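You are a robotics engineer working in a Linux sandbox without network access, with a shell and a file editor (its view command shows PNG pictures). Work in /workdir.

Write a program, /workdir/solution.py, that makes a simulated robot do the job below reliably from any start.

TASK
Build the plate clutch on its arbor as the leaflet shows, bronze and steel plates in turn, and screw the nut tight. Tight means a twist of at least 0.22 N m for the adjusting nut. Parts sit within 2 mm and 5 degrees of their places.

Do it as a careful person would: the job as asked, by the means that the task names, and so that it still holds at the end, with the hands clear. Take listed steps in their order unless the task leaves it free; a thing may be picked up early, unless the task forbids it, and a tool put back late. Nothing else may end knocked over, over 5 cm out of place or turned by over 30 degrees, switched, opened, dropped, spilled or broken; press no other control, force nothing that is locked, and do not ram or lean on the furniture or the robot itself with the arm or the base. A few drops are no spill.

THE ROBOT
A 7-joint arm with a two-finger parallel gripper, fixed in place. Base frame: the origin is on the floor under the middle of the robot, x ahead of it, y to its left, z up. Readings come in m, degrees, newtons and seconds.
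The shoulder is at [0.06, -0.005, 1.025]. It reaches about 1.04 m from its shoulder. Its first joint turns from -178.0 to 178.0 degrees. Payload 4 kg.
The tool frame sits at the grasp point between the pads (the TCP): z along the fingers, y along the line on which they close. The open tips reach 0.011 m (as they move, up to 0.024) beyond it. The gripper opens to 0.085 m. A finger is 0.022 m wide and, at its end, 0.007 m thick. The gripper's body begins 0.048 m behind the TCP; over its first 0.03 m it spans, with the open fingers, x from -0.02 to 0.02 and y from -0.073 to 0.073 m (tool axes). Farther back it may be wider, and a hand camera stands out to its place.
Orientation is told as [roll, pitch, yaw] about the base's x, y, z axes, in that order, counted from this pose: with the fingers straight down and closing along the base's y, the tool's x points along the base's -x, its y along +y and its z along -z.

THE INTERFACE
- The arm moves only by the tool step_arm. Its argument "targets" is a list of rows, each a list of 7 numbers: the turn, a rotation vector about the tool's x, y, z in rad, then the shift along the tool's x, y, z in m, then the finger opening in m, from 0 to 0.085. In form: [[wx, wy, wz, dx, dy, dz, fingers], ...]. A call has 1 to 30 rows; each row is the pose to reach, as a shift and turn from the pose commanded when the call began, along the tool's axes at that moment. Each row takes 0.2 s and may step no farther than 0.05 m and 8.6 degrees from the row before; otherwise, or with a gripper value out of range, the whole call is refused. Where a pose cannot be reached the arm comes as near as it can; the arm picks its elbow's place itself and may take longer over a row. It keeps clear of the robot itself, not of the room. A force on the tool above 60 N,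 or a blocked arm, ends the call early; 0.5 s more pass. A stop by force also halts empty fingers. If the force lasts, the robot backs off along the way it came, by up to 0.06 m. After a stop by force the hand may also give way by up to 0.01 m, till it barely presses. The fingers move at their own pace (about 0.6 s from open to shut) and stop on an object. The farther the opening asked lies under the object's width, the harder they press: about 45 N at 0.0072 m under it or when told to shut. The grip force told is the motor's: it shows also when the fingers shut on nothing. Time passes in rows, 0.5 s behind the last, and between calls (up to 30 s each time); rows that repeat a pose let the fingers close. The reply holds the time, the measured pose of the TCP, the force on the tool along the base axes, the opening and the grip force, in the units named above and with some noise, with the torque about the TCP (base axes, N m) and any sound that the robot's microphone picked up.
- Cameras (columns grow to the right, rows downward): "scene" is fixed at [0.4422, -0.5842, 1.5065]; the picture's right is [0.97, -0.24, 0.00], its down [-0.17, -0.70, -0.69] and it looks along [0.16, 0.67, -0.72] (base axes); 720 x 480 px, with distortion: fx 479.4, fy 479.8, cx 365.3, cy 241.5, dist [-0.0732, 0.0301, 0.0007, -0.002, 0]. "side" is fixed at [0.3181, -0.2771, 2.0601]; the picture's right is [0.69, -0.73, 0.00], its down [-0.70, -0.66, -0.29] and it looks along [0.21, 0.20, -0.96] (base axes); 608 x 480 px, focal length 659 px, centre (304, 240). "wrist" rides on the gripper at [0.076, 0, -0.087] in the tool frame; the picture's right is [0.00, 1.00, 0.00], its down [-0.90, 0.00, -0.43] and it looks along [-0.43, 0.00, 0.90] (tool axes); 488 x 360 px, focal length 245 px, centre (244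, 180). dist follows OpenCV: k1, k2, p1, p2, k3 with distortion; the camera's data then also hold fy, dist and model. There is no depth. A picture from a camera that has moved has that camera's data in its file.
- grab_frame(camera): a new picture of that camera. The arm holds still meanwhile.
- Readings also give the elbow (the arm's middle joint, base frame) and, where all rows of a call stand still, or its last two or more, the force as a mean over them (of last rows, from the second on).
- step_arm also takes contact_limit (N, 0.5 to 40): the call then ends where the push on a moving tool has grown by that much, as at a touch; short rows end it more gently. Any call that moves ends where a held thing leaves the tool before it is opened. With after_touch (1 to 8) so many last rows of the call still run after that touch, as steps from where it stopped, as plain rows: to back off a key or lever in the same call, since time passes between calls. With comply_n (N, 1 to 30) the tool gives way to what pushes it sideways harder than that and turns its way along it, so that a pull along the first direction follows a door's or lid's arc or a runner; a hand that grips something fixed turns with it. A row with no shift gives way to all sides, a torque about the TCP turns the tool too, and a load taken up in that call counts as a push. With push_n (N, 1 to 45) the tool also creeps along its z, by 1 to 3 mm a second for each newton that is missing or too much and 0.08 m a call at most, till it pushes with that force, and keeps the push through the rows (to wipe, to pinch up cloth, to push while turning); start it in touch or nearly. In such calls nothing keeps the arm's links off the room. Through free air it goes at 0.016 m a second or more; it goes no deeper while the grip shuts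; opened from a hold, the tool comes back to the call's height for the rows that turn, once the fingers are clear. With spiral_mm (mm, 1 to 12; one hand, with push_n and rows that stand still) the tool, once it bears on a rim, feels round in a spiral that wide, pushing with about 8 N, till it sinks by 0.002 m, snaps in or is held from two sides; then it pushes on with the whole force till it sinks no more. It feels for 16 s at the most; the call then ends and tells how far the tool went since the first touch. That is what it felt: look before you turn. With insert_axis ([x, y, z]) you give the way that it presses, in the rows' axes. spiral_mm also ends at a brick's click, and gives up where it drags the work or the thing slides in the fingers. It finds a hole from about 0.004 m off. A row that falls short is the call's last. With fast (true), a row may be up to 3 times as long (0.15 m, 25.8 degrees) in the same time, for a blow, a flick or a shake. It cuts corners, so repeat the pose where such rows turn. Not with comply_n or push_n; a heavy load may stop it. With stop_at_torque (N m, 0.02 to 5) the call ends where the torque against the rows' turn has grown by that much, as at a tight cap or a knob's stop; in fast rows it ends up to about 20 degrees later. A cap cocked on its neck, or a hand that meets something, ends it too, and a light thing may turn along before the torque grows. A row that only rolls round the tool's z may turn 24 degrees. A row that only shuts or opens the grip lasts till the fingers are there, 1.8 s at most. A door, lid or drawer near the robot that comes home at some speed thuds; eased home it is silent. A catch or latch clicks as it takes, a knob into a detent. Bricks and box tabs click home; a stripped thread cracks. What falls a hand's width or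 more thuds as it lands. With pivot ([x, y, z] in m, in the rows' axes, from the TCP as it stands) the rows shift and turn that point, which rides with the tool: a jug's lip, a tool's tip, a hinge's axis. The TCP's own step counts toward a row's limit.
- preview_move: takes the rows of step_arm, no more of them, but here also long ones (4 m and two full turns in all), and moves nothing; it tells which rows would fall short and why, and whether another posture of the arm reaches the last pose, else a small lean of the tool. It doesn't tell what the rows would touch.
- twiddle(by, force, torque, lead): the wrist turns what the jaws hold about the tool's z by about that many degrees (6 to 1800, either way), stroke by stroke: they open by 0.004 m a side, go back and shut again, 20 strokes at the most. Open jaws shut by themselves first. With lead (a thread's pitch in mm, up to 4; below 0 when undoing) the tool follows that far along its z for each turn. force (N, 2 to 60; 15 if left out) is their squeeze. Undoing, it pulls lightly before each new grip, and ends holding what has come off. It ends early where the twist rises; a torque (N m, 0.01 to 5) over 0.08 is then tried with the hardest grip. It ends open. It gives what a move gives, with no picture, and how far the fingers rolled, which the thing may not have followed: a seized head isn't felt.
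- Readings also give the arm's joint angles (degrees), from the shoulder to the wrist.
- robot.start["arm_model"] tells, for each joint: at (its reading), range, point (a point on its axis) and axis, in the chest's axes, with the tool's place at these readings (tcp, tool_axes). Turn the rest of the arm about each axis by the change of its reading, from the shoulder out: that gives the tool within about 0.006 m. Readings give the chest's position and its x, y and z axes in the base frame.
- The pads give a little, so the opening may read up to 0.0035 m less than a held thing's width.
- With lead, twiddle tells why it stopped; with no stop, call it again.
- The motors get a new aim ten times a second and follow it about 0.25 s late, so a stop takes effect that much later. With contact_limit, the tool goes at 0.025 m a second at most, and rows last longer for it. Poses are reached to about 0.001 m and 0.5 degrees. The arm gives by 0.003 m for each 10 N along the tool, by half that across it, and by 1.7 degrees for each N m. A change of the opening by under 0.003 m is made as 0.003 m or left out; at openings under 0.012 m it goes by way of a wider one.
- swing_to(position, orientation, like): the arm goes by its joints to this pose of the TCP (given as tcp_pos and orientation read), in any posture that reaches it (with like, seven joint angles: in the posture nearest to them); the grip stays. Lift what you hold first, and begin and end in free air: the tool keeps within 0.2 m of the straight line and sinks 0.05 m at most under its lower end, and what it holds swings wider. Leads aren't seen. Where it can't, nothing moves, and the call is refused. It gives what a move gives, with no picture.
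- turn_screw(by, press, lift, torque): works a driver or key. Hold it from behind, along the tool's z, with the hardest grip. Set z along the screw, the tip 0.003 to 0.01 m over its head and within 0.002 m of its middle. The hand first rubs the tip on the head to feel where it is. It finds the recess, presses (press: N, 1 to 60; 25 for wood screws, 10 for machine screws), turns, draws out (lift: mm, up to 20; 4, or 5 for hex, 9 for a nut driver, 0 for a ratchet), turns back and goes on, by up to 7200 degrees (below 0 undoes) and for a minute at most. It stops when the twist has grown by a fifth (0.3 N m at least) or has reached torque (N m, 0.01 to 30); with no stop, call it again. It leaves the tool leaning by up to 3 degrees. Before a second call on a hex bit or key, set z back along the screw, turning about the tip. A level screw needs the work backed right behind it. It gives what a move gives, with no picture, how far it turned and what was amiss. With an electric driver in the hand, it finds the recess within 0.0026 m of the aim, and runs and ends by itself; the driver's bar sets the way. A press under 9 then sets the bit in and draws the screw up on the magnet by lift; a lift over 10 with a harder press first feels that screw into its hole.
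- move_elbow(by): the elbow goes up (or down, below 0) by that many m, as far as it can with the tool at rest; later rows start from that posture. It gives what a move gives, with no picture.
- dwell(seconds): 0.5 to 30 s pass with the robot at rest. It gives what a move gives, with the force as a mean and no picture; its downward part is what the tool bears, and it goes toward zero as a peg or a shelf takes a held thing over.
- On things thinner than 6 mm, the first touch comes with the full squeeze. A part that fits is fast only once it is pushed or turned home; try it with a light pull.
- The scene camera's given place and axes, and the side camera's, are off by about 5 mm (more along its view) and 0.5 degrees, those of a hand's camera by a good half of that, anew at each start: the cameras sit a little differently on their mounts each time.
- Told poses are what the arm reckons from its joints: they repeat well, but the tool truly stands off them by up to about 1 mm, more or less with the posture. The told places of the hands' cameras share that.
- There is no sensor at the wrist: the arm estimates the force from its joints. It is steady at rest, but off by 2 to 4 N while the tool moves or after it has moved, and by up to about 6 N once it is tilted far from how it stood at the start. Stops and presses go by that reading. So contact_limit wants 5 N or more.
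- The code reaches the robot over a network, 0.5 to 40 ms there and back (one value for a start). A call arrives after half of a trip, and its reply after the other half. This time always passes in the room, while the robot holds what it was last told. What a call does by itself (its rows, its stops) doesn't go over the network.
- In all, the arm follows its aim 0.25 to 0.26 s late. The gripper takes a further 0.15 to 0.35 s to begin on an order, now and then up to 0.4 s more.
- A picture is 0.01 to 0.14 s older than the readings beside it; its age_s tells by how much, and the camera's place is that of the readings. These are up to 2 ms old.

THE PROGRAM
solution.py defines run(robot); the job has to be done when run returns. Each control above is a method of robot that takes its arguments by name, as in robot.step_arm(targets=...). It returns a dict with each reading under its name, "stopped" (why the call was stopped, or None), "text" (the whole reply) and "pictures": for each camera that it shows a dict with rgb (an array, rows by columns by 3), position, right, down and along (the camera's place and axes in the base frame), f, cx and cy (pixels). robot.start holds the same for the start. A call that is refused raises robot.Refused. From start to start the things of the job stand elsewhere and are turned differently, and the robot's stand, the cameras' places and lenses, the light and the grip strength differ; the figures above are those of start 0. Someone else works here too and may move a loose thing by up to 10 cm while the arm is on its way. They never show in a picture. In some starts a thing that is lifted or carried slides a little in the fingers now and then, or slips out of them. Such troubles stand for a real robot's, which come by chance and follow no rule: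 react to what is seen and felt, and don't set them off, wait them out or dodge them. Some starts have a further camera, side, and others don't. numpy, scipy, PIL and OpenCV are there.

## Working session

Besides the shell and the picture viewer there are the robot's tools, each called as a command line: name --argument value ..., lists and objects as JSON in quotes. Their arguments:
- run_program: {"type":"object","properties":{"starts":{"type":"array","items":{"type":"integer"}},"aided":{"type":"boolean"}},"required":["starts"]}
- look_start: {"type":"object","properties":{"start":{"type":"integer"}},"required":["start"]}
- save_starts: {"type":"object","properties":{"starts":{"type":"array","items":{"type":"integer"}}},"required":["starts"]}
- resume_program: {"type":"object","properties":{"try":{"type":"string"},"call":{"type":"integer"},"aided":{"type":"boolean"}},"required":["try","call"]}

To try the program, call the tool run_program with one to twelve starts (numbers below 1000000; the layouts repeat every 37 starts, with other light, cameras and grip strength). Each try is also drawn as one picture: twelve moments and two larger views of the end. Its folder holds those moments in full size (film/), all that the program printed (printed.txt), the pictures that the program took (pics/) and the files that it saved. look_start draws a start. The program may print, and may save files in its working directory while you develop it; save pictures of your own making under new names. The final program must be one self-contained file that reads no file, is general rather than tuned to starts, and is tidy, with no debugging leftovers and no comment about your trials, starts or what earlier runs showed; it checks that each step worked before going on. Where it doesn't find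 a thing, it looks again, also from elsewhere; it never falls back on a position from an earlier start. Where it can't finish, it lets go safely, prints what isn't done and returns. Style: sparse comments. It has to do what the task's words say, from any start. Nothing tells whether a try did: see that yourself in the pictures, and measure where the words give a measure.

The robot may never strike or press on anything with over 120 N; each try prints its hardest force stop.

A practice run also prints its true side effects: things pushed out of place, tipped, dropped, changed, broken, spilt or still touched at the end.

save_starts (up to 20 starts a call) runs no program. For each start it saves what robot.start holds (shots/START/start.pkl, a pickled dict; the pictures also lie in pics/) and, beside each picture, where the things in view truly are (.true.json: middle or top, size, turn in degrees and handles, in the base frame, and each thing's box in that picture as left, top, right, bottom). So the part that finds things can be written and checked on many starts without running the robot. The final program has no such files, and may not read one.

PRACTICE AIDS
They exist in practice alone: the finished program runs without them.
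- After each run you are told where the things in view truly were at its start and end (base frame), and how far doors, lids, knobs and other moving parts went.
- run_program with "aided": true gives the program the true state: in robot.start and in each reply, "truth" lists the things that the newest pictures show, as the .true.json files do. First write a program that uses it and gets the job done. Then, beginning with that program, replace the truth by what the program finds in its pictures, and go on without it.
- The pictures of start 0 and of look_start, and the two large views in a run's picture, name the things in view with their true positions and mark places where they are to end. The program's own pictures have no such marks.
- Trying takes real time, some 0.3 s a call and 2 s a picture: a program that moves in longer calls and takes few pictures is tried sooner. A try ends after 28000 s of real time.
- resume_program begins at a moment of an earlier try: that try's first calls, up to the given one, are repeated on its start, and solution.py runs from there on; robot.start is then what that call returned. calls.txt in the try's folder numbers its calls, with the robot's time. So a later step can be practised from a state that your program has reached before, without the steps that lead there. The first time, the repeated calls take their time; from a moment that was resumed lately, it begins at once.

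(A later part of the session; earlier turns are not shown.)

run_program --starts '[48,49,50,51,52,53,54,55,56,57,58,59]' --aided true

```text
start 48: the program ran to its end; ended at 808 s after 579 calls; force stops 0; side effects: none; picture: runs/041_start48/film.png
truly, at the start (base frame, m): clutch washer middle [0.538, 0.18, 0.761], turned -90.0 degrees; clutch drum middle [0.541, -0.162, 0.762], turned -122.0 degrees; clutch hub middle [0.621, 0.031, 0.756], turned 178.0 degrees; bronze clutch plate middle [0.63, 0.2, 0.761], turned -90.0 degrees; steel clutch plate middle [0.63, -0.29, 0.761], turned -73.0 degrees; bronze clutch plate middle [0.63, 0.108, 0.761], turned -68.0 degrees; steel clutch plate middle [0.63, -0.375, 0.761], turned -39.0 degrees; bronze clutch plate middle [0.722, 0.2, 0.761], turned -46.0 degrees; steel clutch plate middle [0.72, -0.29, 0.761], turned -5.0 degrees; bronze clutch plate middle [0.722, 0.108, 0.761], turned -24.0 degrees; pressure plate middle [0.498, -0.046, 0.745], turned -47.0 degrees; thrust collar middle [0.72, -0.375, 0.761], turned -90.0 degrees; adjusting nut middle [0.548, -0.265, 0.747], turned 159.0 degrees
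truly, at the end (base frame, m): clutch washer middle [0.675, -0.09, 0.764], turned -90.0 degrees; clutch drum middle [0.675, -0.09, 0.788], turned 180.0 degrees; clutch hub middle [0.675, -0.09, 0.794], turned 150.0 degrees; bronze clutch plate middle [0.675, -0.09, 0.788], turned -90.0 degrees; steel clutch plate middle [0.675, -0.09, 0.784], turned -90.0 degrees; bronze clutch plate middle [0.675, -0.091, 0.78], turned -90.0 degrees; steel clutch plate middle [0.675, -0.09, 0.792], turned -31.0 degrees; bronze clutch plate middle [0.676, -0.09, 0.804], turned -91.0 degrees; steel clutch plate middle [0.675, -0.09, 0.8], turned 30.0 degrees; bronze clutch plate middle [0.675, -0.09, 0.796], turned -90.0 degrees; pressure plate middle [0.676, -0.09, 0.811], turned -31.0 degrees; thrust collar middle [0.675, -0.091, 0.818], turned -16.0 degrees; adjusting nut middle [0.675, -0.09, 0.828], turned 37.0 degrees; clutch leaflet middle [0.894, -0.027, 0.873], turned -86.0 degrees
pressure plate: the fingers missed it
thrust collar: it slipped out of the fingers
The clutch is built and its nut is tight.

start 49: the program ran to its end; ended at 721 s after 504 calls; force stops 0; side effects: none; picture: runs/041_start49/film.png
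truly, at the start (base frame, m): clutch washer middle [0.538, 0.13, 0.761], turned -90.0 degrees; clutch drum middle [0.646, -0.222, 0.762], turned -55.0 degrees; clutch hub middle [0.556, -0.058, 0.756], turned 22.0 degrees; bronze clutch plate middle [0.63, 0.15, 0.761], turned -90.0 degrees; steel clutch plate middle [0.63, -0.34, 0.761], turned -73.0 degrees; bronze clutch plate middle [0.63, 0.058, 0.761], turned -68.0 degrees; steel clutch plate middle [0.63, -0.425, 0.761], turned -39.0 degrees; bronze clutch plate middle [0.722, 0.15, 0.761], turned -46.0 degrees; steel clutch plate middle [0.72, -0.34, 0.761], turned -5.0 degrees; bronze clutch plate middle [0.722, 0.058, 0.761], turned -24.0 degrees; pressure plate middle [0.897, -0.34, 0.745], turned -135.0 degrees; thrust collar middle [0.72, -0.425, 0.761], turned -90.0 degrees; adjusting nut middle [0.513, -0.436, 0.747], turned -121.0 degrees
truly, at the end (base frame, m): clutch washer middle [0.675, -0.14, 0.764], turned -90.0 degrees; clutch drum middle [0.675, -0.14, 0.788], turned 0.0 degrees; clutch hub middle [0.675, -0.14, 0.794], turned 29.0 degrees; bronze clutch plate middle [0.675, -0.139, 0.788], turned -90.0 degrees; steel clutch plate middle [0.675, -0.14, 0.784], turned -90.0 degrees; bronze clutch plate middle [0.675, -0.14, 0.78], turned -90.0 degrees; steel clutch plate middle [0.675, -0.14, 0.792], turned -31.0 degrees; bronze clutch plate middle [0.675, -0.139, 0.804], turned -90.0 degrees; steel clutch plate middle [0.675, -0.14, 0.8], turned 29.0 degrees; bronze clutch plate middle [0.675, -0.14, 0.796], turned 0.0 degrees; pressure plate middle [0.675, -0.141, 0.811], turned -91.0 degrees; thrust collar middle [0.675, -0.14, 0.818], turned -76.0 degrees; adjusting nut middle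 [0.675, -0.14, 0.828], turned 97.0 degrees; clutch leaflet middle [0.947, -0.026, 0.873], turned -84.0 degrees
The clutch is built and its nut is tight.

start 50: the program ran to its end; ended at 716 s after 525 calls; force stops 0; side effects: none; picture: runs/041_start50/film.png
truly, at the start (base frame, m): clutch washer middle [0.538, 0.33, 0.761], turned -90.0 degrees; clutch drum middle [0.503, 0.007, 0.762], turned 150.0 degrees; clutch hub middle [0.633, -0.08, 0.756], turned -98.0 degrees; bronze clutch plate middle [0.63, 0.35, 0.761], turned -90.0 degrees; steel clutch plate middle [0.63, -0.14, 0.761], turned -73.0 degrees; bronze clutch plate middle [0.63, 0.258, 0.761], turned -68.0 degrees; steel clutch plate middle [0.63, -0.225, 0.761], turned -39.0 degrees; bronze clutch plate middle [0.722, 0.35, 0.761], turned -46.0 degrees; steel clutch plate middle [0.72, -0.14, 0.761], turned -5.0 degrees; bronze clutch plate middle [0.722, 0.258, 0.761], turned -24.0 degrees; pressure plate middle [0.78, 0.025, 0.745], turned -48.0 degrees; thrust collar middle [0.72, -0.225, 0.761], turned -90.0 degrees; adjusting nut middle [0.56, -0.094, 0.747], turned 54.0 degrees
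truly, at the end (base frame, m): clutch washer middle [0.675, 0.06, 0.764], turned -90.0 degrees; clutch drum middle [0.675, 0.06, 0.788], turned 90.0 degrees; clutch hub middle [0.675, 0.06, 0.794], turned -90.0 degrees; bronze clutch plate middle [0.675, 0.06, 0.788], turned -91.0 degrees; steel clutch plate middle [0.675, 0.06, 0.784], turned -90.0 degrees; bronze clutch plate middle [0.675, 0.059, 0.78], turned -90.0 degrees; steel clutch plate middle [0.675, 0.06, 0.792], turned -30.0 degrees; bronze clutch plate middle [0.676, 0.06, 0.804], turned -91.0 degrees; steel clutch plate middle [0.675, 0.06, 0.8], turned -30.0 degrees; bronze clutch plate middle [0.676, 0.06, 0.796], turned 0.0 degrees; pressure plate middle [0.675, 0.059, 0.811], turned -31.0 degrees; thrust collar middle [0.675, 0.06, 0.818], turned -90.0 degrees; adjusting nut middle [0.675, 0.06, 0.828], turned -59.0 degrees; clutch leaflet middle [0.946, 0.085, 0.873], turned -84.0 degrees
The clutch is built and its nut is tight.

start 51: the program ran to its end; ended at 847 s after 667 calls; force stops 0; side effects: none; picture: runs/041_start51/film.png
truly, at the start (base frame, m): clutch washer middle [0.538, 0.18, 0.761], turned -90.0 degrees; clutch drum middle [0.548, -0.099, 0.762], turned 74.0 degrees; clutch hub middle [0.492, -0.008, 0.756], turned 47.0 degrees; bronze clutch plate middle [0.63, 0.2, 0.761], turned -90.0 degrees; steel clutch plate middle [0.63, -0.29, 0.761], turned -73.0 degrees; bronze clutch plate middle [0.63, 0.108, 0.761], turned -68.0 degrees; steel clutch plate middle [0.63, -0.375, 0.761], turned -39.0 degrees; bronze clutch plate middle [0.722, 0.2, 0.761], turned -46.0 degrees; steel clutch plate middle [0.72, -0.29, 0.761], turned -5.0 degrees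; bronze clutch plate middle [0.722, 0.108, 0.761], turned -24.0 degrees; pressure plate middle [0.545, -0.21, 0.745], turned -152.0 degrees; thrust collar middle [0.72, -0.375, 0.761], turned -90.0 degrees; adjusting nut middle [0.558, -0.333, 0.747], turned -68.0 degrees
truly, at the end (base frame, m): clutch washer middle [0.675, -0.09, 0.764], turned -90.0 degrees; clutch drum middle [0.675, -0.09, 0.788], turned 90.0 degrees; clutch hub middle [0.675, -0.09, 0.794], turned 30.0 degrees; bronze clutch plate middle [0.675, -0.089, 0.788], turned -90.0 degrees; steel clutch plate middle [0.675, -0.091, 0.784], turned -90.0 degrees; bronze clutch plate middle [0.675, -0.09, 0.78], turned -90.0 degrees; steel clutch plate middle [0.675, -0.091, 0.792], turned -31.0 degrees; bronze clutch plate middle [0.676, -0.09, 0.804], turned -90.0 degrees; steel clutch plate middle [0.675, -0.091, 0.8], turned 29.0 degrees; bronze clutch plate middle [0.676, -0.09, 0.796], turned -1.0 degrees; pressure plate middle [0.675, -0.09, 0.811], turned -151.0 degrees; thrust collar middle [0.674, -0.09, 0.818], turned -90.0 degrees; adjusting nut middle [0.675, -0.09, 0.828], turned 172.0 degrees; clutch leaflet middle [0.947, -0.135, 0.873], turned -85.0 degrees
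The clutch is built and its nut is tight.

start 52: the program ran to its end; ended at 751 s after 514 calls; force stops 0; side effects: none; picture: runs/041_start52/film.png
truly, at the start (base frame, m): clutch washer middle [0.388, 0.48, 0.761], turned -90.0 degrees; clutch drum middle [0.385, 0.317, 0.762], turned 14.0 degrees; clutch hub middle [0.635, 0.2, 0.756], turned 160.0 degrees; bronze clutch plate middle [0.48, 0.5, 0.761], turned -90.0 degrees; steel clutch plate middle [0.48, 0.01, 0.761], turned -73.0 degrees; bronze clutch plate middle [0.48, 0.408, 0.761], turned -68.0 degrees; steel clutch plate middle [0.48, -0.075, 0.761], turned -39.0 degrees; bronze clutch plate middle [0.572, 0.5, 0.761], turned -46.0 degrees; steel clutch plate middle [0.57, 0.01, 0.761], turned -5.0 degrees; bronze clutch plate middle [0.572, 0.408, 0.761], turned -24.0 degrees; pressure plate middle [0.426, -0.193, 0.745], turned 133.0 degrees; thrust collar middle [0.57, -0.075, 0.761], turned -90.0 degrees; adjusting nut middle [0.702, -0.123, 0.747], turned 101.0 degrees; clutch leaflet middle [0.803, 0.187, 0.873], turned -79.0 degrees
truly, at the end (base frame, m): clutch washer middle [0.525, 0.21, 0.764], turned -90.0 degrees; clutch drum middle [0.525, 0.21, 0.788], turned 0.0 degrees; clutch hub middle [0.525, 0.21, 0.794], turned -150.0 degrees; bronze clutch plate middle [0.525, 0.21, 0.788], turned -90.0 degrees; steel clutch plate middle [0.525, 0.209, 0.784], turned -90.0 degrees; bronze clutch plate middle [0.525, 0.21, 0.78], turned -90.0 degrees; steel clutch plate middle [0.525, 0.21, 0.792], turned -31.0 degrees; bronze clutch plate middle [0.525, 0.209, 0.804], turned -90.0 degrees; steel clutch plate middle [0.525, 0.21, 0.8], turned -31.0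 degrees; bronze clutch plate middle [0.525, 0.21, 0.796], turned 0.0 degrees; pressure plate middle [0.525, 0.21, 0.811], turned -28.0 degrees; thrust collar middle [0.525, 0.21, 0.818], turned -91.0 degrees; adjusting nut middle [0.525, 0.21, 0.828], turned 29.0 degrees; clutch leaflet middle [0.803, 0.187, 0.873], turned -79.0 degrees
hub: the fingers missed it
The clutch is built and its nut is tight.

start 53: the program ran to its end; ended at 758 s after 522 calls; force stops 0; side effects: none; picture: runs/041_start53/film.png
truly, at the start (base frame, m): clutch washer middle [0.488, 0.33, 0.761], turned -90.0 degrees; clutch drum middle [0.518, -0.057, 0.762], turned -72.0 degrees; clutch hub middle [0.495, 0.046, 0.756], turned -115.0 degrees; bronze clutch plate middle [0.58, 0.35, 0.761], turned -90.0 degrees; steel clutch plate middle [0.58, -0.14, 0.761], turned -73.0 degrees; bronze clutch plate middle [0.58, 0.258, 0.761], turned -68.0 degrees; steel clutch plate middle [0.58, -0.225, 0.761], turned -39.0 degrees; bronze clutch plate middle [0.672, 0.35, 0.761], turned -46.0 degrees; steel clutch plate middle [0.67, -0.14, 0.761], turned -5.0 degrees; bronze clutch plate middle [0.672, 0.258, 0.761], turned -24.0 degrees; pressure plate middle [0.768, -0.221, 0.745], turned 176.0 degrees; thrust collar middle [0.67, -0.225, 0.761], turned -90.0 degrees; adjusting nut middle [0.604, -0.276, 0.747], turned 40.0 degrees
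truly, at the end (base frame, m): clutch washer middle [0.625, 0.06, 0.764], turned -90.0 degrees; clutch drum middle [0.625, 0.06, 0.788], turned -91.0 degrees; clutch hub middle [0.625, 0.06, 0.794], turned -91.0 degrees; bronze clutch plate middle [0.625, 0.06, 0.788], turned -90.0 degrees; steel clutch plate middle [0.625, 0.06, 0.784], turned -91.0 degrees; bronze clutch plate middle [0.626, 0.06, 0.78], turned -90.0 degrees; steel clutch plate middle [0.626, 0.06, 0.792], turned -30.0 degrees; bronze clutch plate middle [0.625, 0.06, 0.804], turned -90.0 degrees; steel clutch plate middle [0.625, 0.06, 0.8], turned -32.0 degrees; bronze clutch plate middle [0.625, 0.06, 0.796], turned -91.0 degrees; pressure plate middle [0.625, 0.06, 0.811], turned -31.0 degrees; thrust collar middle [0.626, 0.06, 0.818], turned -91.0 degrees; adjusting nut middle [0.625, 0.06, 0.828], turned -94.0 degrees; clutch leaflet middle [0.905, 0.145, 0.873], turned -75.0 degrees
drum: it slipped out of the fingers
adjusting nut: it slipped out of the fingers
The clutch is built and its nut is tight.

start 54: the program ran to its end; ended at 713 s after 482 calls; force stops 1, the hardest at 61 N; side effects: none; picture: runs/041_start54/film.png
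truly, at the start (base frame, m): clutch washer middle [0.538, 0.18, 0.761], turned -90.0 degrees; clutch drum middle [0.563, -0.05, 0.762], turned 17.0 degrees; clutch hub middle [0.55, -0.275, 0.756], turned 156.0 degrees; bronze clutch plate middle [0.63, 0.2, 0.761], turned -90.0 degrees; steel clutch plate middle [0.63, -0.29, 0.761], turned -73.0 degrees; bronze clutch plate middle [0.63, 0.108, 0.761], turned -68.0 degrees; steel clutch plate middle [0.63, -0.375, 0.761], turned -39.0 degrees; bronze clutch plate middle [0.722, 0.2, 0.761], turned -46.0 degrees; steel clutch plate middle [0.72, -0.29, 0.761], turned -5.0 degrees; bronze clutch plate middle [0.722, 0.108, 0.761], turned -24.0 degrees; pressure plate middle [0.79, -0.459, 0.745], turned 172.0 degrees; thrust collar middle [0.72, -0.375, 0.761], turned -90.0 degrees; adjusting nut middle [0.69, -0.001, 0.747], turned 29.0 degrees
truly, at the end (base frame, m): clutch washer middle [0.675, -0.09, 0.764], turned -90.0 degrees; clutch drum middle [0.675, -0.09, 0.788], turned 0.0 degrees; clutch hub middle [0.675, -0.09, 0.794], turned 151.0 degrees; bronze clutch plate middle [0.675, -0.09, 0.788], turned -90.0 degrees; steel clutch plate middle [0.675, -0.09, 0.784], turned -91.0 degrees; bronze clutch plate middle [0.675, -0.091, 0.78], turned -90.0 degrees; steel clutch plate middle [0.675, -0.09, 0.792], turned -30.0 degrees; bronze clutch plate middle [0.675, -0.089, 0.803], turned -90.0 degrees; steel clutch plate middle [0.675, -0.09, 0.8], turned 30.0 degrees; bronze clutch plate middle [0.674, -0.09, 0.796], turned 0.0 degrees; pressure plate middle [0.675, -0.09, 0.811], turned -88.0 degrees; thrust collar middle [0.675, -0.091, 0.818], turned -36.0 degrees; adjusting nut middle [0.675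, -0.09, 0.828], turned -153.0 degrees; clutch leaflet middle [0.977, -0.149, 0.873], turned -88.0 degrees
The clutch is built and its nut is tight.

start 55: the program ran to its end; ended at 655 s after 462 calls; force stops 0; side effects: none; picture: runs/041_start55/film.png
truly, at the start (base frame, m): clutch washer middle [0.438, 0.43, 0.761], turned -90.0 degrees; clutch drum middle [0.587, 0.242, 0.762], turned 4.0 degrees; clutch hub middle [0.447, 0.156, 0.756], turned 119.0 degrees; bronze clutch plate middle [0.53, 0.45, 0.761], turned -90.0 degrees; steel clutch plate middle [0.53, -0.04, 0.761], turned -73.0 degrees; bronze clutch plate middle [0.53, 0.358, 0.761], turned -68.0 degrees; steel clutch plate middle [0.53, -0.125, 0.761], turned -39.0 degrees; bronze clutch plate middle [0.622, 0.45, 0.761], turned -46.0 degrees; steel clutch plate middle [0.62, -0.04, 0.761], turned -5.0 degrees; bronze clutch plate middle [0.622, 0.358, 0.761], turned -24.0 degrees; pressure plate middle [0.619, 0.084, 0.745], turned -28.0 degrees; thrust collar middle [0.62, -0.125, 0.761], turned -90.0 degrees; adjusting nut middle [0.682, -0.203, 0.747], turned -172.0 degrees
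truly, at the end (base frame, m): clutch washer middle [0.575, 0.16, 0.764], turned -90.0 degrees; clutch drum middle [0.575, 0.16, 0.788], turned -90.0 degrees; clutch hub middle [0.575, 0.16, 0.794], turned 150.0 degrees; bronze clutch plate middle [0.575, 0.159, 0.788], turned -91.0 degrees; steel clutch plate middle [0.575, 0.16, 0.784], turned -91.0 degrees; bronze clutch plate middle [0.575, 0.16, 0.78], turned -90.0 degrees; steel clutch plate middle [0.575, 0.16, 0.792], turned -30.0 degrees; bronze clutch plate middle [0.575, 0.16, 0.804], turned -91.0 degrees; steel clutch plate middle [0.576, 0.16, 0.8], turned -31.0 degrees; bronze clutch plate middle [0.575, 0.16, 0.796], turned -1.0 degrees; pressure plate middle [0.575, 0.16, 0.811], turned 29.0 degrees; thrust collar middle [0.575, 0.159, 0.818], turned -90.0 degrees; adjusting nut middle [0.575, 0.16, 0.828], turned -6.0 degrees; clutch leaflet middle [0.851, 0.222, 0.873], turned -96.0 degrees
The clutch is built and its nut is tight.

start 56: the program ran to its end; ended at 708 s after 497 calls; force stops 0; side effects: none; picture: runs/041_start56/film.png
truly, at the start (base frame, m): clutch washer middle [0.438, 0.18, 0.761], turned -90.0 degrees; clutch drum middle [0.67, -0.106, 0.762], turned 32.0 degrees; clutch hub middle [0.384, -0.232, 0.756], turned -98.0 degrees; bronze clutch plate middle [0.53, 0.2, 0.761], turned -90.0 degrees; steel clutch plate middle [0.53, -0.29, 0.761], turned -73.0 degrees; bronze clutch plate middle [0.53, 0.108, 0.761], turned -68.0 degrees; steel clutch plate middle [0.53, -0.375, 0.761], turned -39.0 degrees; bronze clutch plate middle [0.622, 0.2, 0.761], turned -46.0 degrees; steel clutch plate middle [0.62, -0.29, 0.761], turned -5.0 degrees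; bronze clutch plate middle [0.622, 0.108, 0.761], turned -24.0 degrees; pressure plate middle [0.418, -0.453, 0.745], turned 95.0 degrees; thrust collar middle [0.62, -0.375, 0.761], turned -90.0 degrees; adjusting nut middle [0.548, -0.172, 0.747], turned -87.0 degrees
truly, at the end (base frame, m): clutch washer middle [0.575, -0.09, 0.764], turned -91.0 degrees; clutch drum middle [0.575, -0.09, 0.788], turned 0.0 degrees; clutch hub middle [0.575, -0.09, 0.794], turned -90.0 degrees; bronze clutch plate middle [0.575, -0.09, 0.788], turned -90.0 degrees; steel clutch plate middle [0.575, -0.09, 0.784], turned -92.0 degrees; bronze clutch plate middle [0.575, -0.09, 0.78], turned -90.0 degrees; steel clutch plate middle [0.575, -0.09, 0.792], turned -30.0 degrees; bronze clutch plate middle [0.575, -0.09, 0.804], turned -91.0 degrees; steel clutch plate middle [0.575, -0.09, 0.8], turned -31.0 degrees; bronze clutch plate middle [0.575, -0.09, 0.796], turned -1.0 degrees; pressure plate middle [0.576, -0.09, 0.811], turned -150.0 degrees; thrust collar middle [0.575, -0.089, 0.818], turned -61.0 degrees; adjusting nut middle [0.575, -0.09, 0.828], turned 104.0 degrees; clutch leaflet middle [0.851, -0.158, 0.873], turned -98.0 degrees
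The clutch is built and its nut is tight.

start 57: the program ran to its end; ended at 670 s after 497 calls; force stops 0; side effects: none; picture: runs/041_start57/film.png
truly, at the start (base frame, m): clutch washer middle [0.538, 0.18, 0.761], turned -90.0 degrees; clutch drum middle [0.732, -0.008, 0.762], turned -9.0 degrees; clutch hub middle [0.535, 0.018, 0.756], turned -25.0 degrees; bronze clutch plate middle [0.63, 0.2, 0.761], turned -90.0 degrees; steel clutch plate middle [0.63, -0.29, 0.761], turned -73.0 degrees; bronze clutch plate middle [0.63, 0.108, 0.761], turned -68.0 degrees; steel clutch plate middle [0.63, -0.375, 0.761], turned -39.0 degrees; bronze clutch plate middle [0.722, 0.2, 0.761], turned -46.0 degrees; steel clutch plate middle [0.72, -0.29, 0.761], turned -5.0 degrees; bronze clutch plate middle [0.722, 0.108, 0.761], turned -24.0 degrees; pressure plate middle [0.557, -0.114, 0.745], turned -108.0 degrees; thrust collar middle [0.72, -0.375, 0.761], turned -90.0 degrees; adjusting nut middle [0.619, -0.204, 0.747], turned 146.0 degrees
truly, at the end (base frame, m): clutch washer middle [0.675, -0.09, 0.764], turned -90.0 degrees; clutch drum middle [0.675, -0.09, 0.788], turned 0.0 degrees; clutch hub middle [0.675, -0.09, 0.794], turned -30.0 degrees; bronze clutch plate middle [0.675, -0.09, 0.788], turned -90.0 degrees; steel clutch plate middle [0.675, -0.09, 0.784], turned -90.0 degrees; bronze clutch plate middle [0.675, -0.09, 0.78], turned -90.0 degrees; steel clutch plate middle [0.675, -0.09, 0.792], turned -30.0 degrees; bronze clutch plate middle [0.675, -0.09, 0.804], turned -90.0 degrees; steel clutch plate middle [0.675, -0.09, 0.8], turned 30.0 degrees; bronze clutch plate middle [0.675, -0.09, 0.796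], turned 0.0 degrees; pressure plate middle [0.675, -0.09, 0.811], turned -91.0 degrees; thrust collar middle [0.674, -0.09, 0.818], turned -90.0 degrees; adjusting nut middle [0.675, -0.09, 0.828], turned 34.0 degrees; clutch leaflet middle [0.955, -0.094, 0.873], turned -89.0 degrees
The clutch is built and its nut is tight.

start 58: the program ran to its end; ended at 677 s after 489 calls; force stops 0; side effects: none; picture: runs/041_start58/film.png
truly, at the start (base frame, m): clutch washer middle [0.488, 0.18, 0.761], turned -90.0 degrees; clutch drum middle [0.454, 0.02, 0.762], turned 151.0 degrees; clutch hub middle [0.519, -0.153, 0.756], turned -80.0 degrees; bronze clutch plate middle [0.58, 0.2, 0.761], turned -90.0 degrees; steel clutch plate middle [0.58, -0.29, 0.761], turned -73.0 degrees; bronze clutch plate middle [0.58, 0.108, 0.761], turned -68.0 degrees; steel clutch plate middle [0.58, -0.375, 0.761], turned -39.0 degrees; bronze clutch plate middle [0.672, 0.2, 0.761], turned -46.0 degrees; steel clutch plate middle [0.67, -0.29, 0.761], turned -5.0 degrees; bronze clutch plate middle [0.672, 0.108, 0.761], turned -24.0 degrees; pressure plate middle [0.634, -0.459, 0.745], turned -113.0 degrees; thrust collar middle [0.67, -0.375, 0.761], turned -90.0 degrees; adjusting nut middle [0.449, -0.185, 0.747], turned 102.0 degrees
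truly, at the end (base frame, m): clutch washer middle [0.625, -0.09, 0.764], turned -90.0 degrees; clutch drum middle [0.625, -0.09, 0.788], turned 180.0 degrees; clutch hub middle [0.625, -0.09, 0.794], turned -90.0 degrees; bronze clutch plate middle [0.625, -0.089, 0.788], turned -90.0 degrees; steel clutch plate middle [0.625, -0.091, 0.784], turned -90.0 degrees; bronze clutch plate middle [0.626, -0.09, 0.78], turned -90.0 degrees; steel clutch plate middle [0.626, -0.09, 0.792], turned -30.0 degrees; bronze clutch plate middle [0.625, -0.09, 0.804], turned -91.0 degrees; steel clutch plate middle [0.625, -0.091, 0.8], turned -90.0 degrees; bronze clutch plate middle [0.625, -0.09, 0.796], turned -1.0 degrees; pressure plate middle [0.625, -0.09, 0.811], turned -30.0 degrees; thrust collar middle [0.625, -0.091, 0.818], turned -91.0 degrees; adjusting nut middle [0.625, -0.09, 0.828], turned -19.0 degrees; clutch leaflet middle [0.87, -0.107, 0.873], turned -94.0 degrees
The clutch is built and its nut is tight.

start 59: the program ran to its end; ended at 753 s after 519 calls; force stops 0; side effects: none; picture: runs/041_start59/film.png
truly, at the start (base frame, m): clutch washer middle [0.488, 0.28, 0.761], turned -90.0 degrees; clutch drum middle [0.463, 0.193, 0.762], turned -38.0 degrees; clutch hub middle [0.651, -0.065, 0.756], turned -10.0 degrees; bronze clutch plate middle [0.58, 0.3, 0.761], turned -90.0 degrees; steel clutch plate middle [0.58, -0.19, 0.761], turned -73.0 degrees; bronze clutch plate middle [0.58, 0.208, 0.761], turned -68.0 degrees; steel clutch plate middle [0.58, -0.275, 0.761], turned -39.0 degrees; bronze clutch plate middle [0.672, 0.3, 0.761], turned -46.0 degrees; steel clutch plate middle [0.67, -0.19, 0.761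], turned -5.0 degrees; bronze clutch plate middle [0.672, 0.208, 0.761], turned -24.0 degrees; pressure plate middle [0.735, -0.238, 0.745], turned 173.0 degrees; thrust collar middle [0.67, -0.275, 0.761], turned -90.0 degrees; adjusting nut middle [0.542, -0.117, 0.747], turned -169.0 degrees
truly, at the end (base frame, m): clutch washer middle [0.625, 0.01, 0.764], turned -90.0 degrees; clutch drum middle [0.625, 0.01, 0.788], turned 0.0 degrees; clutch hub middle [0.625, 0.01, 0.794], turned 30.0 degrees; bronze clutch plate middle [0.626, 0.01, 0.788], turned -90.0 degrees; steel clutch plate middle [0.625, 0.01, 0.784], turned -90.0 degrees; bronze clutch plate middle [0.626, 0.009, 0.78], turned -90.0 degrees; steel clutch plate middle [0.625, 0.01, 0.792], turned -30.0 degrees; bronze clutch plate middle [0.625, 0.009, 0.803], turned -91.0 degrees; steel clutch plate middle [0.625, 0.01, 0.8], turned -30.0 degrees; bronze clutch plate middle [0.625, 0.011, 0.796], turned -90.0 degrees; pressure plate middle [0.625, 0.01, 0.811], turned 149.0 degrees; thrust collar middle [0.625, 0.01, 0.818], turned -91.0 degrees; adjusting nut middle [0.625, 0.01, 0.828], turned 57.0 degrees; clutch leaflet middle [0.88, 0.076, 0.873], turned -82.0 degrees
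pressure plate: the fingers missed it
The clutch is built and its nut is tight.
```

```bash
cd /workdir; python3 lg.py 041 | cut -c1-230; grep -n "61\b\|above 60\|force on the tool w" runs/041_start54/log.txt | head; grep -A50 "idle" runs/041_start54/log.txt | cut -c1-150 | head -40
```

```text
== 041_start48
hub grip #19 score 0.68  moved [0.4, 0.2, -0.0] [0.0, 0.0, 0.3] err [2.2, -0.1, 0.7] yaw -0.6 tilt 0.4/0
bronze inspect #23 (0.4, [0.1, -0.3, 0.0], -0.3, 'err [1.8, 0.8, 0.1] yaw -0.3 tilt 0.0/0')
steel  grip #25 score 0.84  moved [0.2, 0.2, 0.0] [-0.1, 0.1, 0.7] err [1.6, 0.0, -0.3] yaw -0.7 tilt 0.1/1
bronze grip #28 score 0.82  moved [0.3, 0.1, 0.1] [-0.1, 0.2, 0.1] err [1.6, -0.0, 0.1] yaw -0.1 tilt 0.2/0
bronze inspect #29 (0.39, [-0.1, -0.1, 0.0], -0.2, 'err [1.6, 0.0, 0.1] yaw -0.2 tilt 0.0/0')
steel  grip #31 score 0.86  moved [-0.2, 0.1, 0.0] [0.1, 0.0, -0.5] err [1.7, 0.3, -0.8] yaw 0.4 tilt 0.4/1
steel  grip #37 score 0.71  moved [0.7, 0.5, 0.1] [-0.2, 5.0, 0.5] err [2.2, 0.3, 1.5] yaw -1.5 tilt 5.1/5
pressu MISHAP in pick the fingers missed it t360 p[499.1, -50.0, 764.2] h-18 l1 F[-3.2, -3.1, 13.0] o22.3
pressu TRUE_DRUM #43 [180.0] t367 p[676.8, -90.6, 865.1] h-0 l0 F[-1.0, -0.2, 0.4] o85.3
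survey 50 0.7401000000000001 [676.6, -89.9, 740.1] 5
pressu EXAMINE #51 pressure plate ( (0.73), [502.1, -23.1, 740.1], 'err [2.1, -0.1, 0.6] yaw 0.3 tilt 0.0/0')
pressu down pressure plate t411 p[564.5, -85.2, 767.0] h-0 l21 F[-1.0, -1.9, 1.8] o45.7
pressu ASIDE [568.6, -83.9, 740.1]
pressu TRUE_DRUM #53 [180.0] t415 p[676.5, -89.4, 865.0] h-0 l1 F[-0.8, 0.1, -0.1] o85.3
thrust stop:  row 3: the held thing left the tool 460 p[720.2, -375.7, 858.1] h0 l12 F[0.2, 0.6, -0.9] o0.0
thrust TRUE_DRUM #58 [180.0] t464 p[676.4, -89.2, 865.2] h-0 l0 F[1.2, -0.3, -0.4] o85.0
survey 65 0.7401000000000001 [676.6, -89.9, 740.1] 7
thrust EXAMINE #66 thrust collar ( (0.49), [755.4, -401.2, 746.0], 'err [2.1, -0.3, -1.1] yaw 0.0 tilt 18.7/22')
thrust down thrust collar t515 p[554.2, -156.5, 765.5] h0 l42 F[-1.8, -2.2, 2.4] o37.4
thrust ASIDE [568.6, -155.9, 740.1]
thrust TRUE_DRUM #68 [180.0] t520 p[676.6, -90.2, 865.8] h0 l0 F[-0.4, -0.7, 1.2] o85.3
adjust grip #73 score 0.70  moved [0.2, 0.2, 0.0] [-0.0, 0.0, -0.0] err [1.7, 0.5, -0.2] yaw 0.0 tilt 0.4/1
grip 38.0 twiddle 910.0 763.0! press idle -0.08 [37.0] 80.7/0.29x5/[37.0] 80.6/0.24x5/[37.0] 80.7/0.24x5/[37.0]
== 041_start49
survey 12 0.7394000000000001 [675.3, -140.9, 739.4 14
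pressu down pressure plate t391 p[562.0, -142.3, 764.3] h45 l51 F[0.1, -2.7, -2.3] o45.3
pressu ASIDE [567.3, -134.9, 739.4]
pressu TRUE_DRUM #43 [0.0] t398 p[674.9, -139.7, 864.4] h-0 l0 F[0.1, -0.7, 0.4] o85.2
grip 38.2 twiddle 910.0 773.0! press idle -0.06 [97.0] 80.6/0.23x5/[97.0] 80.5/0.18x6/[97.0] 80.5/0.22x6/[97.0]
== 041_start50
hub grip #19 score 0.66  moved [0.5, 0.0, -0.0] [0.0, -0.0, 0.4] err [1.7, -0.1, -0.4] yaw -0.6 tilt 0.1/0
bronze grip #22 score 0.83  moved [1.7, -0.0, 0.1] [-0.1, 0.1, -3.3] err [1.8, 0.2, -0.3] yaw 0.1 tilt 0.2/0
steel  grip #31 score 0.78  moved [6.6, 0.2, 0.1] [0.0, 0.2, -1.0] err [1.1, -0.2, -0.4] yaw 0.5 tilt 0.4/1
steel  down steel plate t258 p[561.4, 114.4, 761.9] h-0 l0 F[-0.5, -1.3, 1.7] o45.1
steel  ASIDE [567.8, 113.5, 739.5]
steel  TRUE_DRUM #32 [90.0] t262 p[676.8, 59.1, 864.0] h-0 l0 F[-0.1, -0.5, 0.1] o85.1
steel  grip #40 score 0.79  moved [3.1, 0.1, -0.0] [-0.1, 0.0, -0.2] err [0.6, 0.1, -1.3] yaw 0.0 tilt 0.1/1
grip 30.0 twiddle 900.0 779.0! press idle 0.04 [-51.0] 80.8/0.34x5/[-55.0] 80.7/0.35x4/[-56.0] 80.5/0.23x4/[-57.0] 80.7/0.34x5/[-59.0]
== 041_start51
hub grip #19 score 0.69  moved [0.4, 0.7, 0.0] [0.0, -0.0, 0.0] err [0.6, -1.8, 0.2] yaw 0.1 tilt 0.1/0
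bronze grip #28 score 0.84  moved [-0.2, 0.7, 0.0] [-0.1, 0.1, 0.7] err [0.8, -1.6, -0.0] yaw -0.6 tilt 0.1/1
adjust grip #49 score 0.74  moved [-0.0, 0.7, -0.0] [-0.0, 0.0, -0.0] err [0.6, -1.6, -0.9] yaw 0.0 tilt 0.0/1
grip 37.7 twiddle 910.0 763.0! press idle 0.18 [173.0] 80.3/0.35x4/[173.0] 80.4/0.42x7/[173.0] 80.5/0.37x5/[173.0] 80.4/0.40x6/[173.0] 80.4/0.44x6/[173.0] 80.5/0.42x5/[173.0] 80.5/0.40x5/[173.0] 80.4/0.41x5/[173.0] 80.4/0.41x5/[17
== 041_start52
hub MISHAP in pick the fingers missed it t127 p[631.5, 203.4, 777.8] h-50 l24 F[-0.2, -0.7, -2.4] o0.0
hub TRUE_DRUM #19 [0.0] t133 p[524.4, 210.6, 863.5] h0 l0 F[2.4, 0.6, 1.1] o84.6
survey 26 0.7395 [524.2, 210.1, 739.5] -0.3 [('ste 11
hub EXAMINE #27 hub ( (0.52), [615.1, 132.7, 739.5], 'err [-0.9, 0.7, -0.5] yaw 0.8 tilt 0.0/0')
bronze grip #50 score 0.73  moved [-0.7, -0.1, -0.0] [0.0, -0.1, -0.1] err [-1.6, 0.2, -0.9] yaw -0.1 tilt 0.2/1
pressu grip #53 score 0.48  moved [0.0, -1.0, -0.0] [-1.1, -0.0, 2.5] err [-1.4, 0.7, -0.7] yaw -2.1 tilt 0.9/0
adjust down adjusting nut t505 p[434.9, 312.8, 766.1] h-0 l40 F[-0.7, -1.4, -1.8] o33.9
adjust ASIDE [440.2, 312.1, 739.5]
adjust TRUE_DRUM #59 [0.0] t509 p[523.6, 209.4, 864.8] h0 l0 F[-2.4, 1.6, 1.1] o85.0
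grip 22.4 twiddle 900.0 780.0?780.0 it turns too hard, or the strokes slip, at about 0.30  press idle -0.04 [49.0] 80.4/0.21x7/[30.0] 80.5/0.26x6/[29.0]
== 041_start53
drum stop:  row 4: the held thing left the tool 101 p[518.2, -56.9, 860.7] h18 l0 F[0.2, 0.9, 0.0] o42.8
survey 22 0.7393000000000001 [624.2, 59.3, 739.3]  12
drum EXAMINE #23 drum ( (0.59), [514.8, -55.7, 739.3], 'err [-1.2, 0.3, -0.2] yaw -0.4 tilt 0.0/0')
bronze inspect #32 (0.29, [0.4, 0.5, 0.0], 0.3, 'err [-1.4, -0.1, -0.7] yaw 0.3 tilt 0.0/0')
bronze grip #37 score 0.48  moved [0.9, 0.6, 0.0] [-0.0, -0.0, -0.2] err [-0.9, -0.8, -1.0] yaw 0.0 tilt 0.2/0
bronze grip #49 score 0.47  moved [0.0, 0.7, 0.0] [0.1, 0.0, -0.3] err [-0.9, -0.8, -0.6] yaw 0.3 tilt 0.2/1
adjust stop:  row 8: the held thing left the tool 486 p[615.7, -80.9, 868.1] h38 l0 F[-1.3, 1.3, 0.3] o0.0
adjust text: heard: thud
adjust TRUE_DRUM #58 [-90.0] t490 p[624.8, 59.6, 864.3] h-0 l0 F[1.1, 1.0, 0.6] o85.0
survey 65 0.7393000000000001 [624.2, 59.3, 739.3]  5
adjust EXAMINE #66 adjusting nut ( (0.77), [619.7, -134.8, 749.3], 'err [-0.3, -0.8, 0.8] yaw 0.0 tilt 0.0/0')
grip 24.9 twiddle 900.0 784.0?784.0 it turns too hard, or the strokes slip, at about 0.34  press idle -0.06 [-84.0] 80.6/0.20x7/[-94.0] 80.6/0.19x5/[-94.0]
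== 041_start54
hub grip #19 score 0.48  moved [0.6, 0.9, -0.0] [0.0, 0.0, -0.8] err [0.8, -0.3, 0.2] yaw 1.1 tilt 0.1/0
pressu down pressure plate t381 p[558.6, -180.8, 764.9] h-0 l48 F[-1.5, -0.5, 2.9] o45.7
pressu ASIDE [567.5, -180.2, 739.8]
pressu TRUE_DRUM #43 [0.0] t387 p[675.8, -89.2, 863.8] h-0 l0 F[-1.3, -0.8, 0.4] o85.3
thrust grip #48 score 0.50  moved [0.5, 1.2, 0.0] [0.0, 0.0, 0.0] err [1.0, -0.1, -0.0] yaw 0.0 tilt 0.5/1
adjust stop:  row 12: the force on the tool passed its limit at 61 N (the t477 p[653.8, -71.7, 841.3] h-34 l6 F[-4.8, 2.7, -2.1] o0.0
adjust text: out of reach, approached as far as the arm can: row 11 (row 11: joint 7 at its end (1 is at the shoulder); short by 0.0 m and 2.0 degrees)
adjust stop:  row 3: the held thing left the tool 478 p[653.2, -73.1, 846.1] h-34 l6 F[-0.3, -0.2, -1.8] o0.0
grip 44.1 twiddle 730.0 730.0 290.0! press idle 0.09 [-153.0] 80.2/0.45x7/[-153.0] 80.0/0.36x7/[-153.0]
== 041_start55
grip 29.3 twiddle 900.0 744.0?744.0 it turns too hard, or the strokes slip, at about 0.32  press idle -0.05 [13.0] 80.9/0.21x7/[3.0] 81.1/0.23x6/[-6.0]
== 041_start56
steel  grip #37 score 0.67  moved [6.7, 0.0, 0.0] [-0.0, 0.1, -0.7] err [0.3, -0.5, -0.5] yaw -0.1 tilt 0.4/1
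steel  down steel plate t325 p[460.2, -37.5, 761.9] h0 l0 F[0.0, 0.1, 1.3] o45.2
steel  ASIDE [466.9, -36.5, 739.3]
steel  TRUE_DRUM #38 [0.0] t330 p[574.5, -90.7, 864.4] h-0 l0 F[0.3, -0.5, -0.1] o84.7
grip 42.3 twiddle 930.0 710.0! press idle 0.09 [110.0] 80.7/0.48x6/[109.0] 80.8/0.35x5/[107.0] 80.7/0.47x7/[104.0]
== 041_start57
grip 29.3 twiddle 910.0 754.0?754.0 it turns too hard, or the strokes slip, at about 0.34  press idle -0.02 [46.0] 80.5/0.19x6/[43.0] 80.5/0.08x5/[41.0] 80.5/0.25x7/[34.0] 80.5/0.27x6/[34.0]
== 041_start58
steel  SPIRAL  row 3: it sank and bears again, or is held from two sides 193 p[625.5, -90.8, 803.5] h0 l0 F[0.1, 0.9, 1.4] o45.6
grip 38.7 twiddle 920.0 740.0 1.0! press idle -0.05 [-18.0] 80.5/0.32x6/[-18.0] 80.8/0.26x2/[-18.0] 80.4/0.33x3/[-19.0] 80.6/0.40x6/[-19.0]
== 041_start59
pressu MISHAP in pick the fingers missed it t377 p[735.7, -237.0, 764.4] h22 l3 F[-0.1, 0.1, 2.6] o0.0
pressu TRUE_DRUM #43 [0.0] t382 p[626.1, 9.3, 865.0] h-0 l0 F[-0.4, 0.3, -0.8] o84.9
survey 50 0.7396 [625.9, 10.0, 739.6] -0.5 [('adj' 7
pressu EXAMINE #51 pressure plate ( (0.7), [806.7, -205.9, 739.6], 'err [0.7, 0.1, 0.1] yaw 0.3 tilt 0.0/0')
grip 33.8 twiddle 910.0 818.0 209.0! press idle -0.02 [57.0] 80.4/0.32x4/[57.0] 80.7/0.23x4/[57.0] 80.6/0.31x5/[57.0]
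sink sd [0.37 0.37 0.47 0.19 0.18 0.18] mean [ 0.   -0.02 -0.12  0.   -0.01  0.  ]
55:  lower True h 61.7 seat 58 t317 p[675.4, -89.1, 820.6] h-1 l3 F[-2.0, -0.5, 6.8] o45.4
64:pressure plate #42 score 0.61 grip 43.2 t368 p[788.1, -450.0, 764.7] h-68 l48 F[2.3, -0.2, 1.6] o45.7
86:    stop: stopped in row 12: the force on the tool passed its limit at 61 N (the t477 p[653.8, -71.7, 841.3] h-34 l6 F[-4.8, 2.7, -2.1] o0.0
88:      by swivel stopped in row 12: the force on the tool passed its limit at 61 N (the readings are from after the stop); the commanded pose is now the measured one t477 p[653.8, -71.7, 841.3] h-34 l6 F[-4.8, 2.7, -2.1] o0.0
104:      by None [-7.7, 3.5, -30.1] 0.61 t689 p[677.7, -90.9, 858.9] h1 l2 F[3.9, -3.9, 42.6] o21.6
123:    stop: stopped in row 5: the held thing left the tool; the commanded pose is  t711 p[674.3, -89.0, 861.6] h-12 l2 F[0.3, 0.0, -0.5] o20.5
  idle 0.09 [-153.0]
    sink False [0.3, -0.3, -0.4] [0.3, -0.1, 0.0]
    stop: stopped in row 3: the force on the tool changed by as much as was aske t682 p[675.3, -90.9, 859.6] h20 l0 F[0.1, 0.2, 0.7] o20.5
      by None [-0.1, 0.6, -22.3] 0.17 t684 p[675.5, -90.9, 859.5] h20 l0 F[-7.6, 1.9, 32.9] o20.9
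      by None [-3.5, 1.6, -28.6] 0.19 t685 p[675.1, -90.4, 859.5] h20 l1 F[-2.5, 1.6, 42.0] o21.6
      by None [-4.8, 2.8, -29.9] 0.18 t686 p[675.2, -90.2, 859.1] h20 l1 F[-0.9, 0.7, 43.0] o22.0
      by None [-4.1, 2.3, -30.6] 0.35 t686 p[674.9, -89.7, 859.1] h17 l1 F[-3.2, 0.4, 43.8] o21.6
      by None [-4.0, 2.1, -30.8] 0.38 t687 p[675.4, -90.0, 859.1] h13 l1 F[-3.5, -0.6, 44.0] o21.6
      by None [-4.4, 2.4, -30.6] 0.38 t688 p[676.0, -90.5, 859.0] h9 l2 F[-2.8, -1.9, 45.1] o21.6
      by None [-5.8, 2.9, -30.3] 0.52 t688 p[676.9, -90.7, 858.8] h5 l2 F[-0.6, -2.4, 43.0] o22.0
      by None [-7.7, 3.5, -30.1] 0.61 t689 p[677.7, -90.9, 858.9] h1 l2 F[3.9, -3.9, 42.6] o21.6
      by None [-9.5, 3.7, -29.5] 0.47 t690 p[677.9, -90.6, 859.1] h-4 l3 F[8.3, -3.8, 39.8] o21.6
      by None [-10.9, 4.2, -28.9] 0.4 t690 p[678.0, -91.1, 859.2] h-7 l3 F[12.2, -3.2, 37.3] o21.6
      by None [-11.4, 4.8, -28.4] 0.41 t691 p[677.6, -91.4, 859.3] h-11 l3 F[14.5, -5.7, 37.6] o21.2
    stop: stopped in row 6: the held thing left the tool; the commanded pose is  t693 p[676.9, -90.0, 870.5] h-11 l3 F[-0.1, -0.8, 0.3] o10.4
  press h 80.2 twist 0.45x7 yaw [-153.0] t694 p[676.7, -89.9, 875.0] h-11 l3 F[-0.1, 1.4, 0.7] o20.5
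    sink False [-0.2, 0.1, -0.1] [-0.2, 0.2, 0.0]
    stop: stopped in row 3: the force on the tool changed by as much as was aske t700 p[676.1, -91.2, 859.3] h20 l0 F[-0.8, 0.7, 2.3] o20.5
      by None [-0.1, 0.4, -20.9] 0.09 t702 p[676.0, -91.6, 859.2] h20 l0 F[-7.9, 1.1, 32.1] o20.9
      by None [-3.4, 0.2, -27.0] 0.18 t703 p[675.6, -91.2, 859.2] h20 l1 F[-1.9, 1.1, 39.3] o21.2
      by None [-4.2, 0.4, -29.5] 0.09 t704 p[675.6, -91.2, 859.2] h20 l1 F[-1.6, 2.0, 43.4] o21.2
      by None [-3.8, 1.4, -30.1] 0.43 t704 p[675.1, -91.2, 859.4] h17 l1 F[-1.1, 0.0, 44.3] o21.2
      by None [-3.6, 2.5, -30.0] 0.29 t705 p[675.3, -91.2, 859.3] h13 l1 F[-2.2, -0.5, 42.9] o21.6
      by None [-3.6, 3.5, -30.4] 0.36 t706 p[675.4, -91.2, 859.2] h9 l1 F[-1.6, -1.6, 41.4] o22.0
      by None [-4.2, 4.3, -30.2] 0.34 t707 p[676.2, -91.1, 858.9] h4 l2 F[-1.1, -3.1, 42.8] o22.0
      by None [-5.5, 5.4, -30.1] 0.46 t707 p[676.9, -91.4, 858.8] h0 l2 F[3.3, -4.4, 40.3] o21.6
      by None [-7.0, 6.1, -29.6] 0.47 t708 p[677.4, -91.3, 858.7] h-4 l2 F[4.8, -4.2, 39.7] o22.0
      by None [-8.1, 7.4, -29.2] 0.23 t709 p[677.3, -92.0, 858.8] h-8 l3 F[9.8, -7.3, 38.1] o22.3
      by None [-8.7, 8.8, -28.5] 0.37 t709 p[677.1, -92.5, 858.8] h-12 l2 F[10.8, -8.0, 37.5] o22.0
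    stop: stopped in row 5: the held thing left the tool; the commanded pose is  t711 p[674.3, -89.0, 861.6] h-12 l2 F[0.3, 0.0, -0.5] o20.5
  press h 80.0 twist 0.36x7 yaw [-153.0] t712 p[673.8, -89.1, 874.8] h-12 l2 F[-1.0, 0.6, 0.0] o20.5
```

```bash
cd /workdir && sed -n 78,96p runs/041_start54/log.txt | cut -c1-260; grep -n "press h\|idle" runs/041_start51/log.txt | cut -c1-100; grep -n "" runs/041_start54/calls.txt | sed -n '/47[0-9]\.[0-9] s/p' ; grep -h "by swivel" runs/041*/log.txt | cut -c1-110
```

```text
  lower True h 81.7 seat 77 t444 p[674.4, -89.1, 841.9] h-0 l12 F[0.0, -0.3, 6.5] o37.4
  inspect #49 (0.46, [-0.1, -0.0, 0.0], 0.1, 'err [0.4, -0.2, -0.2] yaw 0.0 tilt 0.0/0')
INSTALL adjusting nut
adjusting nut #50 score 0.75 grip 44.1 t462 p[690.5, -0.3, 767.4] h45 l0 F[1.2, -0.1, 0.3] o33.8
  grip #51 score 0.68  moved [0.4, 1.0, -0.0] [-0.0, -0.0, 0.0] err [0.8, -0.5, 0.1] yaw 0.0 tilt 0.5/0
    sink False [-0.2, 0.2, -0.7] [0.1, -0.2, -0.1]
    stop: stopped in row 4: the force on the tool changed by as much as was aske t471 p[675.7, -89.1, 856.0] h-0 l1 F[-1.3, -0.4, 0.7] o33.8
      by swivel None t473 p[675.5, -89.6, 855.3] h44 l0 F[1.7, -0.7, 3.1] o33.8
    stop: stopped in row 12: the force on the tool passed its limit at 61 N (the t477 p[653.8, -71.7, 841.3] h-34 l6 F[-4.8, 2.7, -2.1] o0.0
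    text: out of reach, approached as far as the arm can: row 11 (row 11: joint 7 at its end (1 is at the shoulder); short by 0.0 m and 2.0 degrees)
      by swivel stopped in row 12: the force on the tool passed its limit at 61 N (the readings are from after the stop); the commanded pose is now the measured one t477 p[653.8, -71.7, 841.3] h-34 l6 F[-4.8, 2.7, -2.1] o0.0
    stop: stopped in row 3: the held thing left the tool; the commanded pose is  t478 p[653.2, -73.1, 846.1] h-34 l6 F[-0.3, -0.2, -1.8] o0.0
  twiddle 730.0 None t543 p[676.0, -89.2, 853.1] h-10 l1 F[-0.1, -0.2, -0.9] o50.8
  twiddle 730.0 None t606 p[676.1, -89.7, 849.2] h-10 l1 F[0.0, 0.4, -1.4] o51.1
  twiddle 290.0 the twist at the wrist rose to the torque asked for t662 p[676.6, -88.3, 848.9] h63 l1 F[0.6, -0.7, 0.5] o50.8
  inspect #52 (0.8, [0.7, -0.1, 0.0], 0.1, 'err [1.2, -0.3, 0.3] yaw 0.0 tilt 0.0/0')
  idle 0.09 [-153.0]
    sink False [0.3, -0.3, -0.4] [0.3, -0.1, 0.0]
    stop: stopped in row 3: the force on the tool changed by as much as was aske t682 p[675.3, -90.9, 859.6] h20 l0 F[0.1, 0.2, 0.7] o20.5
86:  idle 0.18 [173.0]
101:  press h 80.3 twist 0.35x4 yaw [173.0] t644 p[677.8, -93.5, 873.5] h-4 l2 F[-0.6, 0.5, -0.1] o1
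118:  press h 80.4 twist 0.42x7 yaw [173.0] t664 p[675.4, -91.5, 875.0] h-12 l2 F[-0.3, 0.0, 0.3] o1
133:  press h 80.5 twist 0.37x5 yaw [173.0] t683 p[677.5, -94.0, 875.5] h-4 l1 F[-0.6, 0.1, -1.2] o1
148:  press h 80.4 twist 0.40x6 yaw [173.0] t702 p[678.5, -94.0, 874.9] h-7 l2 F[-0.5, -0.2, -0.8] o
163:  press h 80.4 twist 0.44x6 yaw [173.0] t721 p[678.9, -94.2, 874.8] h-8 l2 F[-0.9, 1.4, -1.1] o1
177:  press h 80.5 twist 0.42x5 yaw [173.0] t738 p[677.9, -94.0, 875.3] h-4 l2 F[-0.7, 0.1, 0.0] o18
191:  press h 80.5 twist 0.40x5 yaw [173.0] t756 p[678.3, -93.6, 874.5] h-4 l2 F[-0.7, 0.6, 0.3] o18
205:  press h 80.4 twist 0.41x5 yaw [173.0] t774 p[679.0, -93.6, 874.5] h-4 l2 F[-0.8, 0.3, -0.4] o1
219:  press h 80.4 twist 0.41x5 yaw [172.0] t792 p[678.8, -93.4, 874.2] h-3 l2 F[-0.8, 0.6, -1.0] o1
233:  press h 80.3 twist 0.47x5 yaw [172.0] t810 p[677.9, -93.6, 874.8] h-4 l2 F[-0.8, 0.1, 0.1] o18
247:  press h 80.5 twist 0.42x5 yaw [172.0] t828 p[679.1, -92.4, 874.5] h-4 l2 F[-0.8, 0.0, -0.5] o1
261:  press h 80.4 twist 0.49x5 yaw [172.0] t845 p[677.7, -92.9, 874.7] h-4 l2 F[-0.2, 0.0, 0.5] o18
407:407 471.3 s step_arm
408:408 473.1 s step_arm
409:409 476.8 s step_arm
410:410 478.1 s step_arm
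411:411 479.4 s step_arm
      by swivel None t572 p[676.2, -89.2, 853.1] h45 l1 F[-3.2, 3.2, 2.6] o33.5
      by swivel None t578 p[675.5, -89.9, 851.8] h-159 l1 F[-6.2, 4.0, 5.3] o33.5
      by swivel None t481 p[674.8, -140.7, 853.3] h44 l0 F[-0.9, 0.9, 5.5] o33.9
      by swivel None t487 p[674.6, -140.6, 852.0] h-160 l1 F[-3.8, 1.2, 3.8] o33.9
      by swivel None t472 p[675.8, 60.2, 853.5] h45 l1 F[0.6, -0.5, 3.4] o34.1
      by swivel None t479 p[674.3, 59.6, 852.7] h-160 l0 F[-2.3, -1.0, 4.0] o34.1
      by swivel None t453 p[675.9, -89.9, 853.6] h44 l0 F[-2.6, 4.0, 4.2] o34.0
      by swivel None t459 p[674.5, -91.1, 852.7] h-160 l0 F[-2.1, 4.3, 5.1] o34.0
      by swivel None t534 p[524.2, 209.1, 852.2] h45 l0 F[1.2, -2.5, 2.4] o33.9
      by swivel None t541 p[525.8, 210.4, 851.3] h-160 l1 F[2.5, -2.1, 3.8] o33.9
      by swivel None t540 p[624.0, 59.3, 854.1] h45 l0 F[1.7, -0.6, 3.8] o33.8
      by swivel None t547 p[625.7, 60.3, 853.1] h-160 l1 F[2.7, 0.2, 3.6] o33.8
      by swivel None t473 p[675.5, -89.6, 855.3] h44 l0 F[1.7, -0.7, 3.1] o33.8
      by swivel stopped in row 12: the force on the tool passed its limit at 61 N (the readings are from after
      by swivel None t442 p[575.7, 160.4, 851.9] h45 l0 F[0.9, 4.4, 2.7] o33.9
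      by swivel None t448 p[574.2, 159.1, 850.7] h-160 l1 F[0.4, 1.3, 4.3] o33.9
      by swivel None t477 p[574.5, -90.8, 854.1] h44 l0 F[-0.6, -0.4, 3.6] o33.4
      by swivel None t484 p[575.6, -90.0, 853.4] h-160 l0 F[1.0, 1.6, 4.3] o33.4
      by swivel None t420 p[675.1, -89.4, 854.7] h45 l0 F[0.3, 0.1, 2.8] o34.0
      by swivel None t427 p[675.2, -89.1, 853.7] h-160 l1 F[1.6, 1.7, 3.0] o34.0
      by swivel None t429 p[625.3, -89.5, 853.5] h45 l0 F[-1.5, 3.8, 5.2] o34.0
      by swivel None t435 p[624.1, -90.6, 852.9] h-160 l1 F[-1.7, 6.4, 4.4] o34.0
      by swivel None t489 p[627.4, 11.8, 853.9] h45 l0 F[2.0, 1.8, 2.7] o33.9
      by swivel None t495 p[622.1, 8.2, 852.9] h-160 l0 F[-2.1, 0.5, 4.8] o33.9
```

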